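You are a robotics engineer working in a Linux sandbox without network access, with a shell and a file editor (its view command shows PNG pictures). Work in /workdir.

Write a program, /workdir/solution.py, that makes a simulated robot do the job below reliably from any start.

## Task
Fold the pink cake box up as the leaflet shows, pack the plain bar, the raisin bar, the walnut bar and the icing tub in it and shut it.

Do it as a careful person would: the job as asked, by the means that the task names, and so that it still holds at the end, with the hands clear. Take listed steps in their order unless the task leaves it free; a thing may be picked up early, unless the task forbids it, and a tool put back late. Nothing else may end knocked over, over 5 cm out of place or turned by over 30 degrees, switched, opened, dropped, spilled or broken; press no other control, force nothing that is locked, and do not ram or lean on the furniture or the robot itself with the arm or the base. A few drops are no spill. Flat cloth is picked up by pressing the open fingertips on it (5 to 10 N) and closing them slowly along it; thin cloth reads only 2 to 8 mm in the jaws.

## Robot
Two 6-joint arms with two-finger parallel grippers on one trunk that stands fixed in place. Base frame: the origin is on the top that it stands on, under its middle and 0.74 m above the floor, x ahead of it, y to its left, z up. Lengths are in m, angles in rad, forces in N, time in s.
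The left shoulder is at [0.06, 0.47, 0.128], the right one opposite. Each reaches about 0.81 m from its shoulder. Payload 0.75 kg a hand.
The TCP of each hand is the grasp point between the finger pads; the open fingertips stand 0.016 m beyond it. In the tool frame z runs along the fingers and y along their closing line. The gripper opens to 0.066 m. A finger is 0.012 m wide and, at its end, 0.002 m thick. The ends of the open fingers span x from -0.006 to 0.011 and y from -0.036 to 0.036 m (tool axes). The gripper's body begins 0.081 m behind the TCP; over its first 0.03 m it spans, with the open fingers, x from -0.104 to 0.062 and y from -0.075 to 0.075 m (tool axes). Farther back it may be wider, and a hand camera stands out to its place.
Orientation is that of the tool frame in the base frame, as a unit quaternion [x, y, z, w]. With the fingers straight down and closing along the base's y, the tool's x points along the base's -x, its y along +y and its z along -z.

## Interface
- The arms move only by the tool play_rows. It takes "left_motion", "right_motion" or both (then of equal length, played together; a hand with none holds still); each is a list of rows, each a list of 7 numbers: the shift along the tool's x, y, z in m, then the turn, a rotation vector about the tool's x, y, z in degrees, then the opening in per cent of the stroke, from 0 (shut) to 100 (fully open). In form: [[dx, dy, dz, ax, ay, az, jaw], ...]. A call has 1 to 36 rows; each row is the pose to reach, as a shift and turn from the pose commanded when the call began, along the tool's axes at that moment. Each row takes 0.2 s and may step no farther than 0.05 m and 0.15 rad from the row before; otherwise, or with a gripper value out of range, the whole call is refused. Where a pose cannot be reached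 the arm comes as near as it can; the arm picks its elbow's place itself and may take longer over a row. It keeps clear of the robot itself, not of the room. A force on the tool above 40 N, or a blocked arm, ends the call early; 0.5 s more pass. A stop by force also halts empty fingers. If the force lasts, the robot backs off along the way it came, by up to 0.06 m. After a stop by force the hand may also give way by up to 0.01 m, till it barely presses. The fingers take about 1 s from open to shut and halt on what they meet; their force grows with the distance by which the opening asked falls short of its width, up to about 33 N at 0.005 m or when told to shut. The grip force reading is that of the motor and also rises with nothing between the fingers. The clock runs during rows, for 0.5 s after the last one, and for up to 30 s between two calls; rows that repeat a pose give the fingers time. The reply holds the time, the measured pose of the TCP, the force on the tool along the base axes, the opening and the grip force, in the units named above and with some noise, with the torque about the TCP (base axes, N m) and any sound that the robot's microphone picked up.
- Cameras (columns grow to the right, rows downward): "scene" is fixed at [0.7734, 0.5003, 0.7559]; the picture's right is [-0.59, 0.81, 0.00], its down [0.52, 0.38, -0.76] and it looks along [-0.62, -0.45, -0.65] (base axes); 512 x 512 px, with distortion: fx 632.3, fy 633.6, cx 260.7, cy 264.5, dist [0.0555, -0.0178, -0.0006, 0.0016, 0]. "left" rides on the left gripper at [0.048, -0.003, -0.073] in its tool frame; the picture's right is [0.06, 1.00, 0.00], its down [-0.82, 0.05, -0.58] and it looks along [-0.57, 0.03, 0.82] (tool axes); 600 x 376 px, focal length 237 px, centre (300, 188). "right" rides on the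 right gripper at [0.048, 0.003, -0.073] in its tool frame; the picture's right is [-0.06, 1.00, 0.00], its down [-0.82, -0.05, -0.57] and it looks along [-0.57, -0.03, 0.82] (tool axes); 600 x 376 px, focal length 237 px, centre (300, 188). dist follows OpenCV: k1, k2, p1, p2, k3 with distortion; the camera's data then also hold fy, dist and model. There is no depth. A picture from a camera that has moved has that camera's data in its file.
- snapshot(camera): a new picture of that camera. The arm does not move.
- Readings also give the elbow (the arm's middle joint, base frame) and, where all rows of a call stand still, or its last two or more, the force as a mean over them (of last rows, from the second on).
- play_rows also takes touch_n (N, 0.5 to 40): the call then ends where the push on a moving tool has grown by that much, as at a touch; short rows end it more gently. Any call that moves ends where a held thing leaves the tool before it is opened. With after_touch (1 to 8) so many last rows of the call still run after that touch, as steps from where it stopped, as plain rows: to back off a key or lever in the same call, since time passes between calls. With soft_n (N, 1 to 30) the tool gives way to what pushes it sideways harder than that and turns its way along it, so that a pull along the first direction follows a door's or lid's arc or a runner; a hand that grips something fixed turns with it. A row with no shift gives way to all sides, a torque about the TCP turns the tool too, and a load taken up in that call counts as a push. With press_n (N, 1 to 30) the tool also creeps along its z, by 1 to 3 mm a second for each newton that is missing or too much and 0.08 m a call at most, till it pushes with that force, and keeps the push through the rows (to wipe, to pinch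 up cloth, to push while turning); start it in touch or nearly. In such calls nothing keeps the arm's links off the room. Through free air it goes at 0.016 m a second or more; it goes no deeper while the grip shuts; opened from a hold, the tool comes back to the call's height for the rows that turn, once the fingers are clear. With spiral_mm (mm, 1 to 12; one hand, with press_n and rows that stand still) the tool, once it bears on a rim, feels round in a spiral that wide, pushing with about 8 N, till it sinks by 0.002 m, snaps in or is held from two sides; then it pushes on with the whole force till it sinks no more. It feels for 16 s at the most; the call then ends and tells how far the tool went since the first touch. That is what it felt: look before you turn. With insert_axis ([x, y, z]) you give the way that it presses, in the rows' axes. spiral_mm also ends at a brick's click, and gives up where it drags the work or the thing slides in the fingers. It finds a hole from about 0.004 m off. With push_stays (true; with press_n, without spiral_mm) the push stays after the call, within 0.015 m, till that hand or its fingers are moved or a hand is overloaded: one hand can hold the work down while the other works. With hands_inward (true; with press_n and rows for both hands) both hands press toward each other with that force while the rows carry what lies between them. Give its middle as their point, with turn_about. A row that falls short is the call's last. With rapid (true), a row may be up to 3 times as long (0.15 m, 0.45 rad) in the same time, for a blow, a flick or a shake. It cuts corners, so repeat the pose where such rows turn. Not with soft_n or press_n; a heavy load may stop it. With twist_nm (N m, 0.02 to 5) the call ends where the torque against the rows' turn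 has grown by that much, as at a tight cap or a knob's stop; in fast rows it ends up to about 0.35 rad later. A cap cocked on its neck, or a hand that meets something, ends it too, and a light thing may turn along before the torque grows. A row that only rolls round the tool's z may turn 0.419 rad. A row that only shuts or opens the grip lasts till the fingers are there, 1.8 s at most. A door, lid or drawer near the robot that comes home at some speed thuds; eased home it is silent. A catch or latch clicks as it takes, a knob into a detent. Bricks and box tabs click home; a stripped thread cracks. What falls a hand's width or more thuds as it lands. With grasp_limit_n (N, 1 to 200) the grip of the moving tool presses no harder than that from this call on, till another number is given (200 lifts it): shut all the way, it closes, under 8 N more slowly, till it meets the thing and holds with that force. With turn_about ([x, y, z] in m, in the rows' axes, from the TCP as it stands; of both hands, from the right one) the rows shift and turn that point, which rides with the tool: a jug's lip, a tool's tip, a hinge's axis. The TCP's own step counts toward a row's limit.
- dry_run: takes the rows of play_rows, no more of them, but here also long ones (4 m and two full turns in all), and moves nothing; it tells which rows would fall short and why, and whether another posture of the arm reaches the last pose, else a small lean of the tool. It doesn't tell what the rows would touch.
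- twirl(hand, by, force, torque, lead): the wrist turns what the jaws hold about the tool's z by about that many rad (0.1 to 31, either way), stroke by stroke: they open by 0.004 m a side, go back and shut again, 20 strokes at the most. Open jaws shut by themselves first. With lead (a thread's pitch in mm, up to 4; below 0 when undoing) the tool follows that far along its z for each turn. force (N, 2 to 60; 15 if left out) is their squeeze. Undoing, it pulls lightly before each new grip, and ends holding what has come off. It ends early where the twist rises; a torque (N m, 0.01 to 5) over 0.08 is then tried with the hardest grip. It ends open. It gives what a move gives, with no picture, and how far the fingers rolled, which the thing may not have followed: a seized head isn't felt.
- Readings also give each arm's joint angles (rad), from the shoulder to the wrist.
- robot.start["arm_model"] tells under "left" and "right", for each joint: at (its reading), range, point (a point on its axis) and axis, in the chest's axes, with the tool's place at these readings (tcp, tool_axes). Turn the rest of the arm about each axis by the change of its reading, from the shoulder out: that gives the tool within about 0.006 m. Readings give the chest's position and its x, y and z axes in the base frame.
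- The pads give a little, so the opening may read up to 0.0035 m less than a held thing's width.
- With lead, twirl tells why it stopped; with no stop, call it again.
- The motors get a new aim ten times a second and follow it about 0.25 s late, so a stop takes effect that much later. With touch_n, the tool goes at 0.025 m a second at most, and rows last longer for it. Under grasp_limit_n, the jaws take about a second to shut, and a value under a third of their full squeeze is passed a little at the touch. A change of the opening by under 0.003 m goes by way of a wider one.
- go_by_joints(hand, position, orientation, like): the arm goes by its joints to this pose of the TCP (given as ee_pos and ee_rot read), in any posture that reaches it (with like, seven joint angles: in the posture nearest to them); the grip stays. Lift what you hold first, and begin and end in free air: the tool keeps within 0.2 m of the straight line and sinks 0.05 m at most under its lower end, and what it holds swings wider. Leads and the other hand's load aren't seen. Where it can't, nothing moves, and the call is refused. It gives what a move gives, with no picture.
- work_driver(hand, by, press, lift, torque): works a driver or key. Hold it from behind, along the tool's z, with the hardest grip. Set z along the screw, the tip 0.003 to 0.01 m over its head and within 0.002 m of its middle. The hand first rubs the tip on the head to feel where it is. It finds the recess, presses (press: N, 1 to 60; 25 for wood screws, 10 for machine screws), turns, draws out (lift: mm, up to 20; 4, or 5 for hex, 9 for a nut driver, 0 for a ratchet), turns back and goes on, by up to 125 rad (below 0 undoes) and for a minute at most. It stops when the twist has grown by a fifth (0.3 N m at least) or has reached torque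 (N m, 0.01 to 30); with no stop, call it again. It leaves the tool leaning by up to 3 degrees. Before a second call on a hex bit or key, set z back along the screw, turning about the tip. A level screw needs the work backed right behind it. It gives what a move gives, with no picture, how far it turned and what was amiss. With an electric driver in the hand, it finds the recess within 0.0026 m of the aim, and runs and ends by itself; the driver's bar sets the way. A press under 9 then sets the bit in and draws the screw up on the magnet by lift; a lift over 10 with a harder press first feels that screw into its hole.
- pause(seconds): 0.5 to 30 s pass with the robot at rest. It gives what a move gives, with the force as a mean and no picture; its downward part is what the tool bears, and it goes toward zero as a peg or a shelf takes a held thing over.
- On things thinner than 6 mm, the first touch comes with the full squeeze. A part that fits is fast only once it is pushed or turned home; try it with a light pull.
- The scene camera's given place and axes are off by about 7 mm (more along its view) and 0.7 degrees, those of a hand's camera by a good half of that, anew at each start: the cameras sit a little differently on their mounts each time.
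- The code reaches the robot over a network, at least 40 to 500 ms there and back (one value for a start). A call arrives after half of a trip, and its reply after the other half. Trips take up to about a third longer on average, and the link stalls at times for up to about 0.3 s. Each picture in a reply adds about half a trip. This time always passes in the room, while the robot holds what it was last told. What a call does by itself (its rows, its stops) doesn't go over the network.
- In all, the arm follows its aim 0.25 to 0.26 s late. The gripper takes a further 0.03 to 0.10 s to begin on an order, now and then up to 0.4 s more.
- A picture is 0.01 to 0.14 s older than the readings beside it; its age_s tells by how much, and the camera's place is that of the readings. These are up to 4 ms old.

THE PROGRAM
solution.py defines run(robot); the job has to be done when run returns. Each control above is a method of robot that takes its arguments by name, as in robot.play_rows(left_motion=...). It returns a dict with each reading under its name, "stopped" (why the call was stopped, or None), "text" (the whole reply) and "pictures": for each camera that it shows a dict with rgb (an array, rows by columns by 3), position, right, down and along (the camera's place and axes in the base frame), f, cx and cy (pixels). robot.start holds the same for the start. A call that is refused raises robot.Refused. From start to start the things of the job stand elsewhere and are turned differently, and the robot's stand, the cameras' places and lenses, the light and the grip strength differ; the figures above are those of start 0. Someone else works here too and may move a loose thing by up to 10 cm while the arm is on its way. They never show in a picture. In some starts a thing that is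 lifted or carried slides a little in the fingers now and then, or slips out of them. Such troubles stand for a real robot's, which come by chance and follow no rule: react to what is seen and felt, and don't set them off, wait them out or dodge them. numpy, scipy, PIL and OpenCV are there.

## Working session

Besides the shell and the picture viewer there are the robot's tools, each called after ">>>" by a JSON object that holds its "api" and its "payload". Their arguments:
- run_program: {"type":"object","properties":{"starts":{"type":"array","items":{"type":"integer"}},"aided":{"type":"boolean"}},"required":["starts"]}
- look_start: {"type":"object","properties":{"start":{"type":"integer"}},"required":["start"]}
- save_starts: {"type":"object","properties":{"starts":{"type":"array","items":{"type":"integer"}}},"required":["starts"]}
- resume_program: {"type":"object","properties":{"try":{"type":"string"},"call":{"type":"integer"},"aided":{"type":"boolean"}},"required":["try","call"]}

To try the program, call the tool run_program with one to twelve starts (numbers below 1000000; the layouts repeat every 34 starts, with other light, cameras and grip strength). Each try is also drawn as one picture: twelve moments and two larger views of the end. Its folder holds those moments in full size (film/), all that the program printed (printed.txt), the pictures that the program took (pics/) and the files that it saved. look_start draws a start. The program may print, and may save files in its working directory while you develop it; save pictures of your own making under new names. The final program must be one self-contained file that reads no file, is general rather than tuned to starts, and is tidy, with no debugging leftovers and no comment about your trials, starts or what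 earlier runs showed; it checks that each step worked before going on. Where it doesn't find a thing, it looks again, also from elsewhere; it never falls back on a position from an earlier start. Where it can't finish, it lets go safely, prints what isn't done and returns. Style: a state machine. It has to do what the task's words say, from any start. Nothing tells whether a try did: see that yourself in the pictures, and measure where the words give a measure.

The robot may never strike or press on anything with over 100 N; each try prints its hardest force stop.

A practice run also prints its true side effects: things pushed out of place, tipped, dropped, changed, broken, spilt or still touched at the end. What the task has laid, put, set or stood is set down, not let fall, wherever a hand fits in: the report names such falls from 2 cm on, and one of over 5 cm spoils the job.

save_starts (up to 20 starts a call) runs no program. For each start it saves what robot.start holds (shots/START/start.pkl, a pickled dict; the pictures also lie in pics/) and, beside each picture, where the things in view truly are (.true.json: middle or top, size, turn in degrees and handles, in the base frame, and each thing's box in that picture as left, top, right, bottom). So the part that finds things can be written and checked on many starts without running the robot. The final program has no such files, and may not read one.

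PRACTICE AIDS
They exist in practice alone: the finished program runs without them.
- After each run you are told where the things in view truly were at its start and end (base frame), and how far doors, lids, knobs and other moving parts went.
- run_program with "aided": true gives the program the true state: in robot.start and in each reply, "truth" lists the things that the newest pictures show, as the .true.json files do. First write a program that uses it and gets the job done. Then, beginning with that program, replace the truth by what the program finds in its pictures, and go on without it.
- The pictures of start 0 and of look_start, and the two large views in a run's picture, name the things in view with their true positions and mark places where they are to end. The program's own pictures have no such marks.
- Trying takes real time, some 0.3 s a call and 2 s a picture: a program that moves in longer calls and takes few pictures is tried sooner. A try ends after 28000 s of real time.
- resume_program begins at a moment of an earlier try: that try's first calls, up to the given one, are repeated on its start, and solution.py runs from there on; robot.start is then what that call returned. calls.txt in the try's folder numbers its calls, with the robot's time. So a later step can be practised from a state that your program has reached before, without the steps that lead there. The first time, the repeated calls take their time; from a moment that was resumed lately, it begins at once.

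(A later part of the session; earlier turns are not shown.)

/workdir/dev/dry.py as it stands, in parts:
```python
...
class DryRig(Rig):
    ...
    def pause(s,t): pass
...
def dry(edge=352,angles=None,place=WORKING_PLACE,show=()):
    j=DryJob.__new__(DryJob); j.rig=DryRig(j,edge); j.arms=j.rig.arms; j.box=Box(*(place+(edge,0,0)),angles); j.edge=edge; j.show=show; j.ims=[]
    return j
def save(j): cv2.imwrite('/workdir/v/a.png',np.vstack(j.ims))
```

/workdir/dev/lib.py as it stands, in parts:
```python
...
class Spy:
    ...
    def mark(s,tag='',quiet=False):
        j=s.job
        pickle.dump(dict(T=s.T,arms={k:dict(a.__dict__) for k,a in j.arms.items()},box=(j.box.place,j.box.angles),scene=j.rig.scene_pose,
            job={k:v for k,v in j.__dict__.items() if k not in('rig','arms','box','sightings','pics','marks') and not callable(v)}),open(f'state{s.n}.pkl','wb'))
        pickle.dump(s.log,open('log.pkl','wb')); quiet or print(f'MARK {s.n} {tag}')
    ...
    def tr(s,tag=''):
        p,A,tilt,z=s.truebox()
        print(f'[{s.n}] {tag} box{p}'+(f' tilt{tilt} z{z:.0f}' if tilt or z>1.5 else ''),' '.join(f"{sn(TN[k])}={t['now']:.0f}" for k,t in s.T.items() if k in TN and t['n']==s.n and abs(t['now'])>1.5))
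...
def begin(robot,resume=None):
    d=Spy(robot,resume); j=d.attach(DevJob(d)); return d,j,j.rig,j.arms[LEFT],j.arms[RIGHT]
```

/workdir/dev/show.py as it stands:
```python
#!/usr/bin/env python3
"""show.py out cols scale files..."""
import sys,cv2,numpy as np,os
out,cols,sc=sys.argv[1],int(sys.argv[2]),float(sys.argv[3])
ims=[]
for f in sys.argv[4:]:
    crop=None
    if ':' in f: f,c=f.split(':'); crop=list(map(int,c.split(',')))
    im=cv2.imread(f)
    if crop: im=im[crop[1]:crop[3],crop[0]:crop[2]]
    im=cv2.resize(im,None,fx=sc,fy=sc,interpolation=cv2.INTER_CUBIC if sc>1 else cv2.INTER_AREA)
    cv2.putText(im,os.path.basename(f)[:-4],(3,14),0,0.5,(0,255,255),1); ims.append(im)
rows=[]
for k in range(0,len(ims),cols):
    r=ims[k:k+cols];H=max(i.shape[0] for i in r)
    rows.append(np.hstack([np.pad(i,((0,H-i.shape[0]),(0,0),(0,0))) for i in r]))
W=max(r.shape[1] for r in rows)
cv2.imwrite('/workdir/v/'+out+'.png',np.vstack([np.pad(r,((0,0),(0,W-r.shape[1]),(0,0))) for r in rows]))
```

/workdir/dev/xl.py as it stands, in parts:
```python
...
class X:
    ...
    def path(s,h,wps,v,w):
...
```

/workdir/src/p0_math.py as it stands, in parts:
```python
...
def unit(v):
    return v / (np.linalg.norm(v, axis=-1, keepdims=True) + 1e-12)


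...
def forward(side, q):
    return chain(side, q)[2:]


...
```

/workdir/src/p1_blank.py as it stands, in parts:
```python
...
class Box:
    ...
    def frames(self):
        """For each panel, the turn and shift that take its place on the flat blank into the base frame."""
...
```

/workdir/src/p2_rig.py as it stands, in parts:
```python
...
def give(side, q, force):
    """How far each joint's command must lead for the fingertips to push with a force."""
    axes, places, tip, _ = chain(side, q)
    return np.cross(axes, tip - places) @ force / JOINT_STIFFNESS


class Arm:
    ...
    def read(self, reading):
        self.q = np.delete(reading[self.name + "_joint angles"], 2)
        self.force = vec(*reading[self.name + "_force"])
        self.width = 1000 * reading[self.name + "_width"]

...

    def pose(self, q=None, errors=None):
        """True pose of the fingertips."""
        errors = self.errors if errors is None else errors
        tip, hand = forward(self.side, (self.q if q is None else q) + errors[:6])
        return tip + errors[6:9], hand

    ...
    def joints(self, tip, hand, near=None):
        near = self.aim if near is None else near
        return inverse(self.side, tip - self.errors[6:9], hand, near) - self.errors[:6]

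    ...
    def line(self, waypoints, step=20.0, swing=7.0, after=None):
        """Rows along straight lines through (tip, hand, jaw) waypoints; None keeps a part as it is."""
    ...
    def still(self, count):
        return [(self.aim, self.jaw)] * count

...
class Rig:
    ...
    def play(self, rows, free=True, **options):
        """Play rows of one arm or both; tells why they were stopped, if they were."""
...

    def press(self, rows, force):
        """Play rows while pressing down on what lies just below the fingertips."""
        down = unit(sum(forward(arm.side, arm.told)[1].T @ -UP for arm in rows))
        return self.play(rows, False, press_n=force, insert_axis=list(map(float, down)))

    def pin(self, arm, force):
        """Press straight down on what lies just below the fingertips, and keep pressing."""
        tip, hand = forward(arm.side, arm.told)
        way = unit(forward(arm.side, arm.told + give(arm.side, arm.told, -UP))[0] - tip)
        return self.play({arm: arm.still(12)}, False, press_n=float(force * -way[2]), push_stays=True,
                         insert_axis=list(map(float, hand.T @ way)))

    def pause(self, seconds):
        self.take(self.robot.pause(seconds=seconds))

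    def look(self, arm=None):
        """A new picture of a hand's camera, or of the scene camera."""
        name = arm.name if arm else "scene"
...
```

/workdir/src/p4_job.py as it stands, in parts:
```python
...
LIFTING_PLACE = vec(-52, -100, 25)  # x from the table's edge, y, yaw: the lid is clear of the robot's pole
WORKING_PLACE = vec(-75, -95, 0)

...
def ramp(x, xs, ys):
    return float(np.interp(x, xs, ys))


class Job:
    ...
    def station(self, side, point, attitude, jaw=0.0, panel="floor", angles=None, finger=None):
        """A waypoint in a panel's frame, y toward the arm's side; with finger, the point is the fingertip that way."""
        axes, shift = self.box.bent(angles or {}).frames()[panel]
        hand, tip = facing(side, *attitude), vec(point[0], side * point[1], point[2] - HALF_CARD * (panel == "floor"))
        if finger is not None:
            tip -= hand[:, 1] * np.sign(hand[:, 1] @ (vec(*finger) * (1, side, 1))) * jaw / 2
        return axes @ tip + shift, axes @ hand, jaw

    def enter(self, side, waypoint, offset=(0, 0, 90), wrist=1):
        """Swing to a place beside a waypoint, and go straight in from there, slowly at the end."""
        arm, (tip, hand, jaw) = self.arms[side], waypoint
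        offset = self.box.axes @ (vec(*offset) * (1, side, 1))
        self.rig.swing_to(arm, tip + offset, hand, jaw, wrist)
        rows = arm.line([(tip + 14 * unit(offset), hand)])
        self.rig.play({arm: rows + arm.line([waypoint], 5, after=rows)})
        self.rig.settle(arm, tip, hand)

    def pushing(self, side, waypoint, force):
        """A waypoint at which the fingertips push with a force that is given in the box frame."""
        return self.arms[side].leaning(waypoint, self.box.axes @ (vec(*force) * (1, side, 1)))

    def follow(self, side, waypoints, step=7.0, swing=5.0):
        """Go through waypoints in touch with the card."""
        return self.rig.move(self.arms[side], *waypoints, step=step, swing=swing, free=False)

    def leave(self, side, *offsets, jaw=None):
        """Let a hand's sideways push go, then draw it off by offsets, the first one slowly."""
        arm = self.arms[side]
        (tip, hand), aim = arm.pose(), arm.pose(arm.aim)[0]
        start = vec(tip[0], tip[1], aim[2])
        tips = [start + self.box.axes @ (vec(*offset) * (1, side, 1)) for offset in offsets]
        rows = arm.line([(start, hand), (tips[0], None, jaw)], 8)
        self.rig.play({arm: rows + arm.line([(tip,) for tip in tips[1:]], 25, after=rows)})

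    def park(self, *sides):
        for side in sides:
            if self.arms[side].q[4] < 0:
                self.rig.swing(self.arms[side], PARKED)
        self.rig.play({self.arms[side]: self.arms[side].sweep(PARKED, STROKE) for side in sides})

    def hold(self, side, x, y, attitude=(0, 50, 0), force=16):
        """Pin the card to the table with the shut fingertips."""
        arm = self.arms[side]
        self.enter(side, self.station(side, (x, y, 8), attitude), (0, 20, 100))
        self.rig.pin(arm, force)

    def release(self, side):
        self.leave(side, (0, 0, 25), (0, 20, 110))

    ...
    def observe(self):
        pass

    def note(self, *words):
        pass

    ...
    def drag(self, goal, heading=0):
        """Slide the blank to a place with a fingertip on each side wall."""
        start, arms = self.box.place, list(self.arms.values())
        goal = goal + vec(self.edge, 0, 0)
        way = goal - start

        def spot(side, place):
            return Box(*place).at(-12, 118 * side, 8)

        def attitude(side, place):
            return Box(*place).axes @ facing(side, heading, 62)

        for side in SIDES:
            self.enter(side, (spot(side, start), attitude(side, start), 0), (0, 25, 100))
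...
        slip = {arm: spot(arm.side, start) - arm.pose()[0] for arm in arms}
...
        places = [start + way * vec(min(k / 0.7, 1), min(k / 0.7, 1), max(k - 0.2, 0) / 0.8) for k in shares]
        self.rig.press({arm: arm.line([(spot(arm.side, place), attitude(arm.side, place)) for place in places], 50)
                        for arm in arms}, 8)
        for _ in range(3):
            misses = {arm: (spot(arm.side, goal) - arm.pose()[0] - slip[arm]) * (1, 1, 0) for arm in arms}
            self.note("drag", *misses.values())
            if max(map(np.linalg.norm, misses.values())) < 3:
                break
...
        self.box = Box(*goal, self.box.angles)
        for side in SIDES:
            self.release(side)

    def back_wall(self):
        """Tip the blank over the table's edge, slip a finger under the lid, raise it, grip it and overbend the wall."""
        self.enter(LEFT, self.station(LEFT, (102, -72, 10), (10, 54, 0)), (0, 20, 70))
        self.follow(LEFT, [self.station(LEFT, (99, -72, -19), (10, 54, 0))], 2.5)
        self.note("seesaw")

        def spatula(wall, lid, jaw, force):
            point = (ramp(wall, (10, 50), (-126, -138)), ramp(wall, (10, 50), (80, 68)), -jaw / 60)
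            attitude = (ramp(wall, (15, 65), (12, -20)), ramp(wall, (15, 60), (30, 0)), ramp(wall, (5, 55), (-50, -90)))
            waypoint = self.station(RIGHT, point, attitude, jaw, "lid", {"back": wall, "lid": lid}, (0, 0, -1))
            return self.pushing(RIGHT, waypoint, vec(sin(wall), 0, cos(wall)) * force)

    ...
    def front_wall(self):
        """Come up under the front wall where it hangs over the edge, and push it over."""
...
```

```bash
cd /workdir
python3 - <<'E'
s=open('src/p4_job.py').read()
s=s.replace("(99, -72, -19)","(99, -72, -14)").replace("WORKING_PLACE = vec(-75, -95, 0)","WORKING_PLACE = vec(-30, -105, 0)")
s=s.replace('''    def enter(self''','''    def on_panel(self, side, panel, point, angles):
        """Where a point of the flat blank comes to lie in the box frame, y toward the side."""
        axes, shift = Box(0, 0, 0, self.box.angles | angles).frames()[panel]
        return (axes @ (vec(*point) * (1, side, 1)) + shift) * (1, side, 1)

    def enter(self''',1)
s+='''
    def ear(self, side, end):
        """Sweep an ear round with one finger while the other keeps its wall upright."""
        def sweep(angle):
            radius = ramp(angle, (0, 90, 150), (44, 38, 32))
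            x, y = 61 - radius * sin(angle) + 3 * max(cos(angle), 0), 93.5 + radius * cos(angle) + 3 * sin(angle)
            attitude = (0 if end > 0 else 8, 36, 0)
            return self.station(side, (end * x, y, 22), attitude, max(65 - x, 4), finger=(-end, 0, 0))

        self.enter(side, self.station(side, (end * 80, 140, 22), (0 if end > 0 else 8, 36, 0), 4), (0, 60, 30))
        self.follow(side, [sweep(angle) for angle in range(0, 151, 15)], 12)
        self.note("swept")
        self.rig.pause(2)
        self.follow(side, [sweep(angle) for angle in range(135, 89, -15)], 12)
        self.leave(side, (0, 30, 5), (0, 70, 50))
        self.note("ear", {("front ear" if end > 0 else "back ear", side): 85})

    def side_wall(self, side):
        """Come up under the inner wall's overhanging corner, roll it over the ears and pinch it home."""
        def roll(outer, fold):
            angles = {("outer", side): outer, ("top", side): fold / 2, ("inner", side): fold / 2}
            x = ramp(outer, (15, 70), (49, 0))
            point = self.on_panel(side, ("inner", side), (x, ramp(fold, (0, 90, 180), (203, 196, 194)), -3), angles)
            attitude = (ramp(outer, (15, 70), (15, 0)), ramp(outer + fold, (30, 180, 250), (40, 72, 88)), 90)
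            jaw = (99 - point[1]) / sin(attitude[1]) * ramp(fold, (45, 85), (0, 1)) + ramp(fold, (45, 85, 150), (0, 8, 0))
            waypoint = self.station(side, point, attitude, max(jaw, 0), finger=(0, -1, 0))
            force = ramp(fold, (0, 60, 100, 150), (1.5, 3, 3, 0))
            return self.pushing(side, waypoint, vec(0, -sin(outer + fold), cos(outer + fold)) * force)

        self.enter(side, self.station(side, (51, 232, -20), (15, 40, 90)))
        self.follow(side, [self.station(side, (50, 205, -18), (15, 40, 90))]
                    + [roll(*angles) for angles in ((10, 0), (25, 0), (40, 10), (60, 30))])
        self.note("up", {("outer", side): 60, ("top", side): 15, ("inner", side): 15})
        self.follow(side, [roll(*angles) for angles in ((75, 45), (86, 65), (90, 85), (90, 100))])
        self.note("level", {("outer", side): 90, ("top", side): 50, ("inner", side): 50})
        self.follow(side, [roll(90, fold) for fold in (120, 140, 160, 175)])
        self.note("down", {("outer", side): 90, ("top", side): 88, ("inner", side): 88})
        self.follow(side, [self.station(side, (0, 93, 22), (0, 88, 90), 0)] * 4)
        self.note("pinched")
        self.follow(side, [self.station(side, (0, 93, 22), (0, 88, 90), 30)])
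        self.note("let go")
        self.leave(side, (0, 0, 45), (0, 20, 110))
'''
open('src/p4_job.py','w').write(s)
E
cat > dev/t_dry.py <<'E'
from dry import *
for edge in(303,352):
    j=dry(edge,{'back':77,'lid':-42},show=('swept','level') if edge==303 else ()); j.qs=True
    j.front_wall(); j.release(LEFT); j.park(*SIDES)
    for side in SIDES:
        j.hold(-side,-8,25,(15,60,0)); j.ear(side,1); j.ear(side,-1); j.release(-side); j.park(*SIDES); j.note('parked')
    for side in SIDES:
        j.hold(-side,-8,35,(15,62,0)); j.side_wall(side); j.release(-side); j.park(*SIDES); j.note('parked')
    if edge==303: j.ims=[j.ims[i] for i in (1,3,4)]; save(j)
E
cd dev; time python3 t_dry.py
```

```text
over r[41, 71, -124] l[40, 38, -73] 
paused r[41, 71, -124] l[40, 38, -73] 
rest r[46, 85, -126] l[40, 38, -73] 
swept r[88, 47, -139] l[29, 45, -60] r.f+/front=11@7 r.f-/front=12@7 r.f+/fe-=1@13 r.cam/fe-=7@14
ear r[68, 60, -132] l[29, 45, -60] r.cam/fe-=10@15 r.f-/front=1@16 r.f-/fe-=0@16
swept r[95, 47, -148] l[29, 45, -60] r.SELF=-26@17 r.f+/be-=10@18 r.f-/be-=1@18 r.rail/wing-=8@19
ear r[65, 63, -136] l[29, 45, -60] r.f+/back=7@21 r.f+/be-=0@21
parked  
swept r[45, 37, -95] l[90, 30, -115] r.f+/be-=7@25 r.cam/fe-=5@25 l.f-/fe+=1@27 l.cam/fe+=7@28
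ear r[45, 37, -95] l[85, 37, -117] l.cam/fe+=10@29 l.f+/front=1@30 l.f+/fe+=0@30
swept r[45, 37, -95] l[102, 30, -127] l.f+/be+=1@32 l.f-/be+=10@32 l.rail/wing+=8@33
ear r[45, 37, -95] l[90, 37, -122] l.f-/back=7@35 l.f-/be+=0@35
parked  r.f+/be-=7@36 r.cam/fe-=5@36
up r[46, 51, -6] l[26, 46, -58] l.f+/fe+=9@39 l.f-/fe+=11@39 l.f-/be+=2@39
level r[15, 45, 37] l[26, 46, -58] hands.rail=14@43
down r[2, 52, 50] l[26, 46, -58] hands.rail=0@44
pinched r[2, 52, 50] l[26, 46, -58] hands.rail=4@45
let go r[2, 52, 50] l[26, 46, -58] hands.rail=4@46
parked  hands.rail=2@47 r.f+/in-=10@47 r.f-/fe-=9@47 r.f-/be-=9@47 r.f-/out-=11@47 l.f+/fe+=9@48 l.f-/fe+=11@48 l.f-/be+=2@48
up r[42, 38, -92] l[38, 38, 26] r.f+/fe-=11@51 r.f+/be-=3@51 r.f+/out-=0@51 r.f+/top-=0@51 r.f+/in-=0@51 r.f-/fe-=9@51 r.f-/out-=3@51 r.f-/top-=1@51 r.f-/in-=1@51 r.cam/out-=8@51 r.cam/top-=9@51 r.cam/in-=10@51 l.f+/items=0@53 l.f-/items=0@53 l.rail/items=0@53 l.cam/items=0@53 l.d405/items=0@53 l.mount/items=8@53 l.motor/items=8@53
level r[42, 38, -92] l[8, 57, 60] hands.d405=14@55
down r[42, 38, -92] l[1, 71, 66] hands.d405=2@56
pinched r[42, 38, -92] l[1, 71, 66] hands.d405=4@57
let go r[42, 38, -92] l[1, 71, 66] hands.d405=4@58
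parked  hands.d405=2@59 l.f+/fe+=9@59 l.f+/be+=9@59 l.f+/out+=11@59 l.f-/in+=10@59 r.f+/fe-=11@60 r.f+/be-=3@60 r.f+/out-=1@60 r.f+/top-=0@60 r.f+/in-=0@60 r.f-/fe-=9@60 r.f-/out-=3@60 r.f-/top-=1@60 r.f-/in-=1@60 r.cam/out-=8@60 r.cam/top-=9@60 r.cam/in-=10@60
over r[39, 76, -123] l[38, 43, -75] r.q1=9@4
paused r[39, 76, -123] l[38, 43, -75] 
rest r[45, 92, -123] l[38, 43, -75] 
swept r[81, 50, -133] l[28, 51, -62] r.f+/front=11@7 r.f-/front=12@7 r.f+/fe-=1@13 r.cam/fe-=7@14
ear r[66, 62, -129] l[28, 51, -62] r.cam/fe-=10@15 r.f-/front=2@16 r.f-/fe-=0@16
swept r[87, 50, -143] l[28, 51, -62] r.f+/be-=10@18 r.f-/be-=1@18 r.rail/wing-=8@19
ear r[63, 65, -135] l[28, 51, -62] r.f+/back=7@21 r.f+/be-=0@21
parked  
swept r[42, 42, -96] l[80, 34, -107] r.f+/be-=7@25 r.cam/fe-=5@25 l.f-/fe+=1@27 l.cam/fe+=7@28
ear r[42, 42, -96] l[78, 41, -112] l.cam/fe+=10@29 l.f+/front=2@30 l.f+/fe+=0@30
swept r[42, 42, -96] l[91, 33, -120] l.f+/be+=1@32 l.f-/be+=10@32 l.rail/wing+=8@33
ear r[42, 42, -96] l[82, 41, -119] l.f-/back=7@35 l.f-/be+=0@35
parked  r.f+/be-=7@36 r.cam/fe-=5@36
up r[45, 54, -8] l[26, 51, -61] l.f+/fe+=9@39 l.f-/fe+=11@39 l.f-/be+=3@39
level r[16, 48, 31] l[26, 51, -61] hands.rail=14@43
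down r[2, 54, 44] l[26, 51, -61] hands.rail=2@44
pinched r[2, 54, 44] l[26, 51, -61] hands.rail=4@45
let go r[2, 54, 44] l[26, 51, -61] hands.rail=4@46
parked  hands.rail=2@47 r.f+/in-=10@47 r.f-/fe-=9@47 r.f-/be-=9@47 r.f-/out-=11@47 l.f+/fe+=9@48 l.f-/fe+=11@48 l.f-/be+=3@48
up r[39, 43, -93] l[38, 43, 23] r.f+/fe-=11@51 r.f+/be-=3@51 r.f+/out-=0@51 r.f+/top-=0@51 r.f+/in-=0@51 r.f-/fe-=9@51 r.f-/out-=3@51 r.f-/top-=1@51 r.f-/in-=1@51 r.cam/out-=8@51 r.cam/top-=9@51 r.cam/in-=11@51 l.f+/items=0@53 l.f-/items=0@53 l.rail/items=0@53 l.cam/items=0@53 l.d405/items=0@53 l.mount/items=8@53 l.motor/items=8@53
level r[39, 43, -93] l[9, 61, 56] hands.d405=14@55
down r[39, 43, -93] l[1, 75, 61] hands.d405=3@56
pinched r[39, 43, -93] l[1, 75, 61] hands.d405=4@57
let go r[39, 43, -93] l[1, 75, 61] hands.d405=4@58
parked  hands.d405=2@59 l.f+/fe+=9@59 l.f+/be+=9@59 l.f+/out+=11@59 l.f-/in+=10@59 r.f+/fe-=11@60 r.f+/be-=3@60 r.f+/out-=1@60 r.f+/top-=0@60 r.f+/in-=0@60 r.f-/fe-=9@60 r.f-/out-=3@60 r.f-/top-=1@60 r.f-/in-=1@60 r.cam/out-=8@60 r.cam/top-=9@60 r.cam/in-=11@60
real	2m6.543s
user	2m4.849s
sys	0m0.458s
```

```bash
cd /workdir; python3 - <<'E'
s=open('src/p4_job.py').read()
s=s.replace("WORKING_PLACE = vec(-30, -105, 0)","WORKING_PLACE = vec(-30, -95, 0)")
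s=s.replace("36, 0), 4), (0, 60, 30))","36, 0), 4), (0, 10, 70))").replace("(0 if end > 0 else 8, 36, 0)","(0 if end > 0 else 10, 36, 0)")
s=s.replace("self.leave(side, (0, 30, 5), (0, 70, 50))","self.leave(side, (0, 30, 8), (0, 50, 75))")
s=s.replace("ramp(outer + fold, (30, 180, 250), (40, 72, 88))","ramp(outer + fold, (30, 185, 245), (40, 64, 88))")
s=s.replace('''        self.enter(side, self.station(side, (51, 232''','''        self.hold(-side, -8, 28, (25, 62, 0))
        self.enter(side, self.station(side, (51, 232''')
s=s.replace('''        self.follow(side, [roll(90, fold) for fold in (120''','''        self.leave(-side, (0, 5, 25), (0, 70, 130))
        self.follow(side, [roll(90, fold) for fold in (120''')
open('src/p4_job.py','w').write(s)
E
cat > solution.py <<'E'
import sys; sys.path.insert(0,'/workdir/dev')
from lib import *
def run(robot):
    d,j,rig,L,R=begin(robot,('028_start12',103))
    for k in range(3):
        j.drag(WORKING_PLACE,25); j.observe(); d.tr()
        if (abs(j.box.place-WORKING_PLACE-(j.edge,0,0))<(4,10,3)).all(): break
    j.park(*SIDES); d.mark('dragged')
    j.pics=j.marks=True
    j.front_wall(); j.release(LEFT); j.park(*SIDES); j.observe(); d.tr(); d.mark('front')
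    for side in SIDES:
        j.hold(-side,-8,25,(20,62,0)); j.ear(side,1); j.ear(side,-1); j.release(-side); j.park(*SIDES); j.observe(); d.tr(); d.mark('ears')
E
```

```text
(no output)
```

>>> {"api": "resume_program", "payload": {"try": "028_start12", "call": 103, "aided": true}}

```text
start 12: the program ran to its end; ended at 442 s after 133 calls; force stops 1, the hardest at 42 N; side effects: none; picture: runs/029_start12/film.png
truly, at the start (base frame, m): pink cake box middle [0.168, -0.125, 0.001], turned 85.0 degrees; plain bar middle [0.207, 0.283, 0.02], turned 98.0 degrees; pink cake box inside top [0.164, -0.125, 0.002], turned 85.0 degrees; raisin bar middle [0.134, 0.288, 0.02], turned 90.0 degrees; walnut bar middle [0.064, 0.27, 0.02], turned 99.0 degrees; icing tub middle [-0.006, 0.268, 0.021], turned 95.0 degrees; pink cake box left front ear middle [0.245, -0.253, 0.001], turned to -0.0 degrees (shut 90.0, open 0.0); pink cake box left inner wall middle [0.151, -0.31, 0.001], turned to 0.0 degrees (shut 90.0, open 0.0); pink cake box left wall top middle [0.154, -0.28, 0.001], turned to 0.0 degrees (shut 90.0, open 0.0); small cutting board middle [0.102, 0.278, 0.005], turned 95.0 degrees; pink cake box left outer wall middle [0.157, -0.249, 0.001], turned to 0.0 degrees (shut 90.0, open 0.0); pink cake box front wall middle [0.257, -0.133, 0.001], turned to 0.0 degrees (shut 90.0, open 0.0); pink cake box left back ear middle [0.07, -0.237, 0.001], turned to 0.0 degrees (shut 90.0, open 0.0)
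truly, at the end (base frame, m): pink cake box middle [0.269, -0.086, 0.001], turned 93.0 degrees; plain bar middle [0.207, 0.283, 0.02], turned 98.0 degrees; pink cake box inside top [0.265, -0.086, 0.002], turned 93.0 degrees; raisin bar middle [0.134, 0.288, 0.02], turned 90.0 degrees; walnut bar middle [0.064, 0.27, 0.02], turned 99.0 degrees; icing tub middle [-0.006, 0.268, 0.021], turned 95.0 degrees; pink cake box left inner wall middle [0.278, -0.271, 0.001], turned to -0.0 degrees (shut 90.0, open 0.0); pink cake box left wall top middle [0.276, -0.241, 0.001], turned to 0.4 degrees (shut 90.0, open 0.0); pink cake box left lid wing middle [0.127, -0.201, 0.071], turned to 1.1 degrees (shut 90.0, open 0.0); pink cake box left back ear middle [0.202, -0.209, 0.025], turned to 2.4 degrees (shut 90.0, open 0.0); pink cake box left front ear middle [0.311, -0.181, 0.031], turned to 83.0 degrees (shut 90.0, open 0.0); pink cake box left outer wall middle [0.275, -0.21, 0.001], turned to 0.1 degrees (shut 90.0, open 0.0); small cutting board middle [0.102, 0.278, 0.005], turned 95.0 degrees; pink cake box front wall middle [0.333, -0.083, 0.029], turned to 83.3 degrees (shut 90.0, open 0.0); pink cake box lid middle [0.124, -0.093, 0.07], turned to -43.0 degrees (shut 90.0, open 0.0); pink cake box back wall middle [0.195, -0.089, 0.026], turned to 61.5 degrees (shut 90.0, open 0.0)
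truly, parts that move: pink cake box left front ear turns from 90 (shut) to 0 (open) degrees: -0 at the start, -14.1 to 149.4 on the way, 83 at the end; pink cake box left inner wall turns from 90 (shut) to 0 (open) degrees: 0 at the start, 0 to 0 on the way, -0 at the end; pink cake box left wall top turns from 90 (shut) to 0 (open) degrees: 0 at the start, 0 to 0.8 on the way, 0.4 at the end; pink cake box left outer wall turns from 90 (shut) to 0 (open) degrees: 0 at the start, -0.3 to 0.2 on the way, 0.1 at the end; pink cake box front wall turns from 90 (shut) to 0 (open) degrees: 0 at the start, -1.1 to 144.7 on the way, 83.3 at the end; pink cake box left back ear turns from 90 (shut) to 0 (open) degrees: 0 at the start, -23.9 to 14.7 on the way, 2.4 at the end; pink cake box left lid wing turns from 90 (shut) to 0 (open) degrees: 0 at the start, 0 to 7.6 on the way, 1.1 at the end; pink cake box back wall turns from 90 (shut) to 0 (open) degrees: -0 at the start, -1.2 to 151.7 on the way, 61.5 at the end
 ]
[152]  box[275. -99.   1.] be-=-10 be+=-14
MARK 153 dragged
[166] over box[274. -99.   0.] fe-=-7 front=143 back=76 fe+=-7 be+=-15
[166]     r tip[ 26.6 -23.6  26.9] F[7.5 3.4 5.3] w0
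[166]     l tip[-16.2  62.4   5.9] F[ 0.9 -1.7 15.3] w0
[168] paused box[273. -99.   0.] fe-=-14 front=145 back=76 fe+=-14 be+=-15
[168]     r tip[ 25.2 -23.8  25.7] F[5.2 4.5 3.1] w0
[168]     l tip[-16.5  62.6   5.7] F[ 1.  -2.2 15.2] w0
[170] rest box[273. -99.  -1.] front=84 back=76 be+=-15 lid=-42
[170]     r tip[ 82.5 -19.6  40.4] F[-3.5 -1.7  0.7] w0
[170]     l tip[-16.1  62.4   5.7] F[ 0.3 -0.  15.6] w0
[174]  box[269. -92.   0.] front=84 be-=-10 lid=-42
MARK 174 front
[187] swept box[269. -92.   0.] fe-=148 front=82 be-=-10 back=75 be+=-14
[187]     r tip[ 55.3 -68.1  22.1] F[-1.2 -2.1  1.2] w19
[187]     l tip[-8.3 24.6  4.4] F[-1.2  0.5 15.2] w0
[191] ear box[269. -92.   0.] fe-=84 front=83 back=75 be+=-14 lid=-42
[191]     r tip[  45.2 -144.8  100.4] F[ 0.1  1.  -2.4] w42
[191]     l tip[-8.1 24.2  4.6] F[-0.7  2.3 16.3] w0
  STOP[193] stopped in row 6 (right hand): the force on the tool passed its limit at 42 N (the readings are from after the
  STOP[194] stopped in row 2 (right hand): the held thing left the tool; the commanded pose is now the measured one
[198] swept box[272. -82.  -2.] fe-=83 front=83 be-=6 back=86 be+=-15
[198]     r tip[-56.2 -69.4  22. ] F[-1.7 -1.8  0.5] w20
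[198]     l tip[-7.6 24.3  5.1] F[0.3 0.4 1.5] w0
[202] ear box[274. -82.   0.] fe-=83 front=83 be-=3 back=79 be+=-15
[202]     r tip[ -44.8 -149.7   99.5] F[-0.3  0.5 -1.8] w42
[202]     l tip[-7.6 24.3  5.1] F[ 0.1 -1.3  0.8] w0
[205]  box[274. -82.   0.] fe-=83 be-=2 lid=-42
MARK 205 ears
[218] swept box[274. -82.   0.] fe-=83 front=81 be-=2 back=78 fe+=150
[218]     r tip[ -9.7 -26.9   5.2] F[ 0.4  2.  16.6] w0
[218]     l tip[58.  68.4 23.1] F[-1.4  3.1  1.8] w20
[222] ear box[274. -82.   0.] fe-=83 front=83 be-=2 back=78 fe+=84
[222]     r tip[ -9.3 -26.8   5.2] F[ 1.1  0.3 16.3] w0
[222]     l tip[ 44.5 147.1  97.5] F[-0.4 -1.1 -2.5] w42
[229] swept box[272. -83.   2.] fe-=83 front=83 be-=2 back=67 fe+=84 be+=-8
[229]     r tip[-10.4 -27.8   5.3] F[ 0.1  0.2 16.1] w0
[229]     l tip[-59.9  67.7  20.3] F[0.6 2.4 2. ] w20
[233] ear box[271. -83.   3.] fe-=83 front=83 be-=2 back=60 be+=-6
[233]     r tip[-11.2 -27.    5.5] F[ 0.4  0.3 16.5] w0
[233]     l tip[-63.3 145.9  96.4] F[-0.7  0.  -2.4] w42
[236]  box[269. -86.   3.] fe-=83 front=83 be-=2 back=62 lid=-43
MARK 236 ears
```

```bash
cd /workdir; head -16 runs/029_start12/printed.txt; python3 dev/show.py a 3 1 runs/029_start12/{187,198,236}_scene.png
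```

```text
drag [-15.8  -0.1  -0. ] [8.4 3.6 0. ]
drag [ 3.7 -1.8 -0. ] [-1.2  1.6  0. ]
drag [ 3.4 -1.5  0. ] [-1.1  0.6  0. ]
[118]  box[274. -89.  -3.] be-=-10 be+=-16
drag [ 5.1 -5.9 -0. ] [-9.2 -5.1 -0. ]
drag [-0.1  0.9 -0. ] [-3.2 -1.1 -0. ]
drag [-0.5  0.7 -0. ] [-3.2 -1.4  0. ]
[134]  box[ 263. -100.   -1.] be-=-10 be+=-14
drag [ 2.5  1.5 -0. ] [ 3.5  2.7 -0. ]
drag [1.  0.3 0. ] [ 3.5  2.3 -0. ]
drag [-0.  -0.3  0. ] [3.5 1.6 0. ]
[152]  box[275. -99.   1.] be-=-10 be+=-14
MARK 153 dragged
[166] over box[274. -99.   0.] fe-=-7 front=143 back=76 fe+=-7 be+=-15
[166]     r tip[ 26.6 -23.6  26.9] F[7.5 3.4 5.3] w0
[166]     l tip[-16.2  62.4   5.9] F[ 0.9 -1.7 15.3] w0
```

View /workdir/v/a.png

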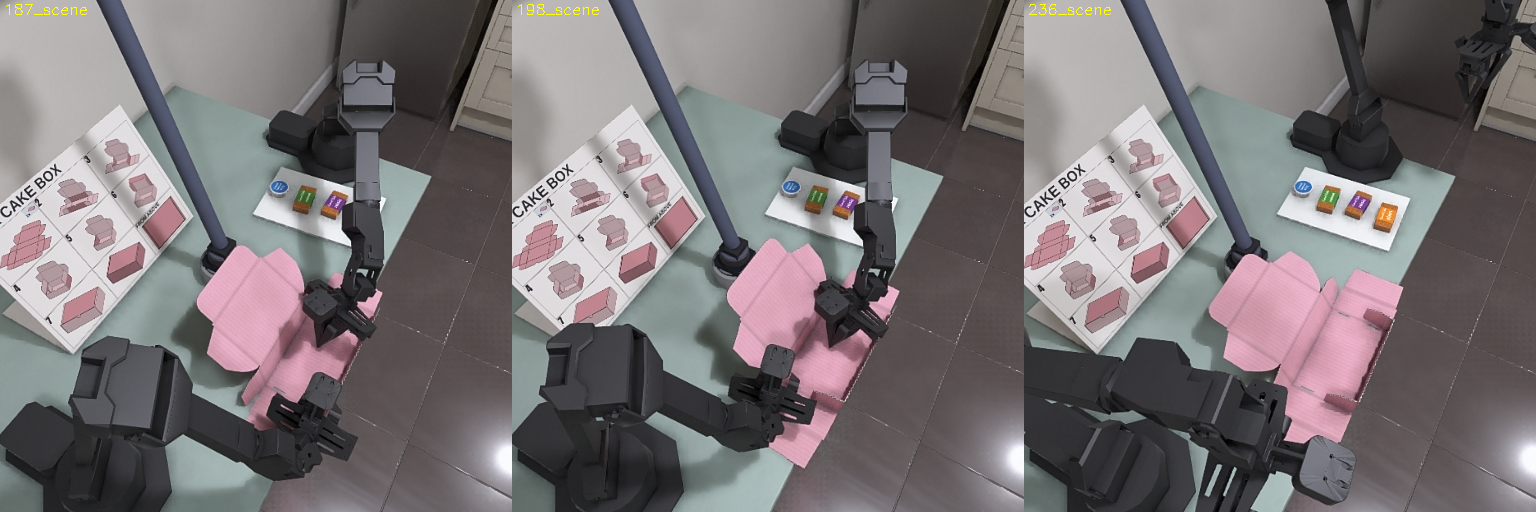

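```bash
cd /workdir; python3 - <<'E'
s=open('src/p2_rig.py').read()
s=s.replace('''    def pose(self, q=None''','''    def relocate(self, aim):
        """Take the command as lying elsewhere than was believed."""
        self.aim, self.told = aim, self.told + aim - self.aim

    def pose(self, q=None''')
old=s[s.index("    def press("):s.index("    def pause(")]
new='''    def press(self, rows, force):
        """Play rows while pressing down on what lies just below the fingertips."""
        down = unit(sum(forward(arm.side, arm.told)[1].T @ -UP for arm in rows))
        self.play(rows, False, press_n=force, insert_axis=list(map(float, down)))
        for arm in rows:
            (tip, hand), sunk = arm.pose(arm.aim), arm.pose(arm.q + give(arm.side, arm.q, -force * UP))[0]
            arm.relocate(arm.joints(vec(tip[0], tip[1], sunk[2]), hand))

    def pin(self, arm, force):
        """Press straight down on what lies just below the fingertips, and keep pressing."""
        tip, hand = forward(arm.side, arm.told)
        way = unit(forward(arm.side, arm.told + give(arm.side, arm.told, -UP))[0] - tip)
        self.play({arm: arm.still(12)}, False, press_n=float(force * -way[2]), push_stays=True,
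                  insert_axis=list(map(float, hand.T @ way)))
        arm.relocate(arm.q + give(arm.side, arm.q, -force * UP))

'''
s=s.replace(old,new)
open('src/p2_rig.py','w').write(s)

s=open('src/p4_job.py').read()
old=s[s.index("    def leave("):s.index("    def park(")]
new='''    def leave(self, side, *offsets, jaw=None):
        """Let a hand's push go, then draw it off by offsets, the first one slowly."""
        arm = self.arms[side]
        start, hand = arm.pose()
        tips = [start + self.box.axes @ (vec(*offset) * (1, side, 1)) for offset in offsets]
        rows = arm.line([(start, hand), (tips[0], None, jaw)], 8)
        self.rig.play({arm: rows + arm.line([(tip,) for tip in tips[1:]], 25, after=rows)})

'''
s=s.replace(old,new)
old=s[s.index("        self.rig.press({arm: arm.still(8)"):s.index("        self.box = Box(*goal")]
new='''        self.rig.press({arm: arm.still(8) for arm in arms}, 8)
        lead = {arm: arm.pose(arm.aim)[0] - spot(arm.side, start) for arm in arms}
        shares = np.linspace(0, 1, int(np.hypot(*way[:2]) / 5 + abs(way[2]) / 2) + 3)[1:]
        places = [start + way * vec(min(k / 0.7, 1), min(k / 0.7, 1), max(k - 0.2, 0) / 0.8) for k in shares]
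        self.rig.press({arm: arm.line([(spot(arm.side, place) + lead[arm], attitude(arm.side, place))
                                       for place in places], 50) for arm in arms}, 8)
        for _ in range(3):
            misses = {arm: (spot(arm.side, goal) - arm.pose()[0]) * (1, 1, 0) for arm in arms}
            self.note("drag", *misses.values())
            if max(map(np.linalg.norm, misses.values())) < 3:
                break
            self.rig.press({arm: arm.line([(arm.pose(arm.aim)[0] + misses[arm],), (None,)], 4) for arm in arms}, 8)
'''
s=s.replace(old,new)
old=s[s.index("        def sweep(angle):"):s.index('        self.note("swept")')]
new='''        def sweep(angle):
            radius = ramp(angle, (0, 90, 150), (44, 38, 32))
            x, y = 61 - radius * sin(angle) + 3 * max(cos(angle), 0), 93.5 + radius * cos(angle) + 3 * sin(angle)
            attitude = (0 if end > 0 else ramp(angle, (0, 60), (16, 10)), 36, 0)
            return self.station(side, (end * x, y, 22), attitude, max(65 - x, 0), finger=(-end, 0, 0))

        self.enter(side, self.station(side, (end * 102, 138, 22), (0 if end > 0 else 16, 36, 0)), (0, 10, 70))
'''
s=s.replace(old,new+'''        self.follow(side, [sweep(angle) for angle in range(0, 151, 15)], 12)
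''')
open('src/p4_job.py','w').write(s)
E
cat > solution.py <<'E'
import sys; sys.path.insert(0,'/workdir/dev')
from lib import *
def run(robot):
    d,j,rig,L,R=begin(robot,('029_start12',174)); j.observe(); d.tr()
    j.pics=j.marks=True
    for side in SIDES:
        j.hold(-side,-8,25,(20,62,0)); j.ear(side,1); j.ear(side,-1); j.release(-side); j.park(*SIDES); j.observe(); d.tr(); d.mark('ears')
    j.side_wall(RIGHT); j.park(*SIDES); j.observe(); d.tr(); d.mark('side')
E
```

```text
(no output)
```

>>> {"api": "resume_program", "payload": {"try": "029_start12", "call": 174, "aided": true}}

```text
start 12: the program ran to its end; ended at 492 s after 74 calls; force stops 0; side effects: none; picture: runs/030_start12/film.png
truly, at the start (base frame, m): pink cake box middle [0.168, -0.125, 0.001], turned 85.0 degrees; plain bar middle [0.207, 0.283, 0.02], turned 98.0 degrees; pink cake box inside top [0.164, -0.125, 0.002], turned 85.0 degrees; raisin bar middle [0.134, 0.288, 0.02], turned 90.0 degrees; walnut bar middle [0.064, 0.27, 0.02], turned 99.0 degrees; icing tub middle [-0.006, 0.268, 0.021], turned 95.0 degrees; pink cake box left front ear middle [0.245, -0.253, 0.001], turned to -0.0 degrees (shut 90.0, open 0.0); pink cake box left inner wall middle [0.151, -0.31, 0.001], turned to 0.0 degrees (shut 90.0, open 0.0); pink cake box left wall top middle [0.154, -0.28, 0.001], turned to 0.0 degrees (shut 90.0, open 0.0); small cutting board middle [0.102, 0.278, 0.005], turned 95.0 degrees; pink cake box left outer wall middle [0.157, -0.249, 0.001], turned to 0.0 degrees (shut 90.0, open 0.0); pink cake box front wall middle [0.257, -0.133, 0.001], turned to 0.0 degrees (shut 90.0, open 0.0); pink cake box left back ear middle [0.07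, -0.237, 0.001], turned to 0.0 degrees (shut 90.0, open 0.0)
truly, at the end (base frame, m): pink cake box middle [0.274, -0.094, 0.001], turned 91.0 degrees; plain bar middle [0.207, 0.283, 0.02], turned 98.0 degrees; pink cake box inside top [0.27, -0.094, 0.002], turned 91.0 degrees; raisin bar middle [0.134, 0.288, 0.02], turned 90.0 degrees; walnut bar middle [0.064, 0.27, 0.02], turned 99.0 degrees; icing tub middle [-0.006, 0.268, 0.021], turned 95.0 degrees; pink cake box left inner wall middle [0.275, -0.195, 0.078], turned to 64.6 degrees (shut 90.0, open 0.0); pink cake box left wall top middle [0.275, -0.213, 0.056], turned to 1.5 degrees (shut 90.0, open 0.0); pink cake box left outer wall middle [0.275, -0.201, 0.027], turned to 67.3 degrees (shut 90.0, open 0.0); pink cake box left lid wing middle [0.132, -0.205, 0.076], turned to 0.9 degrees (shut 90.0, open 0.0); pink cake box left front ear middle [0.319, -0.184, 0.035], turned to 98.0 degrees (shut 90.0, open 0.0); pink cake box left back ear middle [0.226, -0.185, 0.037], turned to 97.7 degrees (shut 90.0, open 0.0); small cutting board middle [0.102, 0.278, 0.005], turned 95.0 degrees; pink cake box lid middle [0.133, -0.096, 0.075], turned to -42.1 degrees (shut 90.0, open 0.0); pink cake box front wall middle [0.344, -0.094, 0.028], turned to 70.7 degrees (shut 90.0, open 0.0); pink cake box back wall middle [0.2, -0.095, 0.027], turned to 64.4 degrees (shut 90.0, open 0.0)
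truly, parts that move: pink cake box left front ear turns from 90 (shut) to 0 (open) degrees: -0 at the start, -15.1 to 167.1 on the way, 98 at the end; pink cake box left inner wall turns from 90 (shut) to 0 (open) degrees: 0 at the start, 0 to 95.8 on the way, 64.6 at the end; pink cake box left wall top turns from 90 (shut) to 0 (open) degrees: 0 at the start, -11.3 to 31.3 on the way, 1.5 at the end; pink cake box left outer wall turns from 90 (shut) to 0 (open) degrees: 0 at the start, -0.1 to 115.6 on the way, 67.3 at the end; pink cake box front wall turns from 90 (shut) to 0 (open) degrees: 0 at the start, 0 to 145.2 on the way, 70.7 at the end; pink cake box left back ear turns from 90 (shut) to 0 (open) degrees: 0 at the start, -10.3 to 172 on the way, 97.7 at the end; pink cake box left lid wing turns from 90 (shut) to 0 (open) degrees: 1.1 at the start, 0.9 to 1.1 on the way, 0.9 at the end; pink cake box tuck flap turns from 90 (shut) to 0 (open) degrees: -0 at the start, -0 to -0 on the way, -0 at the end
3.4 -145.4  102.2] F[ 0.1  0.7 -2.6] w42
[190]     l tip[-7.7 25.   4.9] F[ 1.6 -0.6 16. ] w0
[196] swept box[271. -91.  -1.] fe-=83 front=81 back=76 fe+=-2 lid=-43
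[196]     r tip[-52.1 -71.3  20.6] F[-0.2 -3.6  2.4] w20
[196]     l tip[-7.5 25.9  5.1] F[ 1.1  0.9 16.5] w0
[200] ear box[271. -91.  -1.] fe-=83 front=81 be-=98 back=60 fe+=-2 be+=-6
[200]     r tip[ -44.9 -150.6  100.2] F[-1.2  0.2 -1.9] w42
[200]     l tip[-7.7 26.3  4.4] F[ 0.1  1.8 17.4] w0
[203]  box[272. -93.  -1.] fe-=83 front=81 be-=98 back=62 lid=-43
MARK 203 ears
[210] swept box[271. -93.  -1.] fe-=83 front=81 back=62 fe+=152 be+=-6
[210]     r tip[ -8.  -25.9   4.9] F[-0.3 -0.7 17.2] w0
[210]     l tip[57.6 67.2 23.3] F[-1.6  2.8  0.7] w20
[214] ear box[271. -92.  -1.] fe-=83 front=84 back=62 fe+=85 be+=-6
[214]     r tip[ -8.4 -26.3   5.2] F[ 0.9 -1.5 15.1] w0
[214]     l tip[ 43.1 144.9  97.4] F[-0.2  0.4 -2.5] w42
[219] swept box[273. -95.  -1.] fe-=82 front=84 back=59 fe+=85 be+=159
[219]     r tip[ -6.7 -27.3   5.2] F[ 1.  -2.  17.7] w0
[219]     l tip[-50.5  67.8  25.9] F[-0.5  3.6  2.2] w20
[223] ear box[273. -95.  -1.] fe-=82 front=84 back=57 be+=91
[223]     r tip[ -6.8 -27.6   4.8] F[ 0.9 -2.3 17.6] w0
[223]     l tip[-46.  146.5 101.6] F[-0.2 -0.8 -1.7] w42
[226]  box[273. -95.  -1.] fe-=82 front=84 be-=97 back=57 lid=-42
MARK 226 ears
[236] up box[273. -94.  -1.] fe-=84 in-=8 top-=19 out-=61 front=83 be-=97 back=58 fe+=85 be+=91
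[236]     r tip[   8.8 -127.7  100.7] F[ 0.7 -1.5 -2.5] w0
[236]     l tip[-7.3 29.3  4.5] F[ 0.1  0.8 17. ] w0
[238] level box[273. -94.  -1.] fe-=128 in-=47 top-=29 out-=100 front=76 back=62 fe+=85
[238]     r tip[ -1.3 -73.5  50.7] F[-2.   1.8  7.2] w57
[238]     l tip[-7.3 29.3  4.5] F[ 0.3 -1.1 15.2] w0
[241] down box[ 274. -103.   -2.] fe-=152 in-=84 top-=-2 out-=110 front=78 be-=145 back=70 fe+=85 be+=91
[241]     r tip[  0.7 -69.4  50.4] F[-2.6  4.4 33.5] w34
[241]     l tip[ -7.7 100.9 136.4] F[ 1.5 -3.7 -0.9] w0
[243] pinched box[ 274. -106.   -1.] fe-=158 in-=96 top-=-11 out-=114 front=73 be-=159 back=76 fe+=85 be+=91
[243]     r tip[  1.7 -72.7  49.8] F[0.8 3.2 9.3] w28
[243]     l tip[ -8.3 102.1 138. ] F[ 1.3 -2.9 -0.4] w0
[245] let go box[ 275. -109.   -1.] fe-=167 in-=78 top-=8 out-=116 front=78 be-=162 back=69 fe+=85 be+=91
[245]     r tip[  2.7 -76.5  45.7] F[-1.   5.2 21.2] w32
[245]     l tip[ -7.6 103.  137.8] F[ 0.8 -0.8 -0.2] w0
[248]  box[274. -94.   1.] fe-=98 in-=65 out-=67 front=71 be-=98 back=64 lid=-42
MARK 248 side
```

```bash
cd /workdir; head -12 runs/030_start12/printed.txt; python3 dev/show.py a 3 2 runs/030_start12/{226,236,238,241,245,248}_scene.png:150,210,410,490 2>/dev/null || python3 dev/show.py a 3 2 $(for n in 226 236 238 241 245 248; do echo runs/030_start12/${n}_scene.png:150,210,410,490; done)
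```

```text
[175]  box[271. -92.   0.] fe-=-2 front=84 be-=-10 lid=-42
[186] swept box[271. -92.   0.] fe-=148 front=82 be-=-10 back=76 fe+=-2 lid=-42
[186]     r tip[ 55.3 -68.5  22.9] F[-1.8 -2.1  0.1] w20
[186]     l tip[-7.8 25.2  5.2] F[ 0.  -0.4 15. ] w0
[190] ear box[271. -92.   0.] fe-=83 front=81 be-=-10 back=76 fe+=-2 lid=-42
[190]     r tip[  43.4 -145.4  102.2] F[ 0.1  0.7 -2.6] w42
[190]     l tip[-7.7 25.   4.9] F[ 1.6 -0.6 16. ] w0
[196] swept box[271. -91.  -1.] fe-=83 front=81 back=76 fe+=-2 lid=-43
[196]     r tip[-52.1 -71.3  20.6] F[-0.2 -3.6  2.4] w20
[196]     l tip[-7.5 25.9  5.1] F[ 1.1  0.9 16.5] w0
[200] ear box[271. -91.  -1.] fe-=83 front=81 be-=98 back=60 fe+=-2 be+=-6
[200]     r tip[ -44.9 -150.6  100.2] F[-1.2  0.2 -1.9] w42
```

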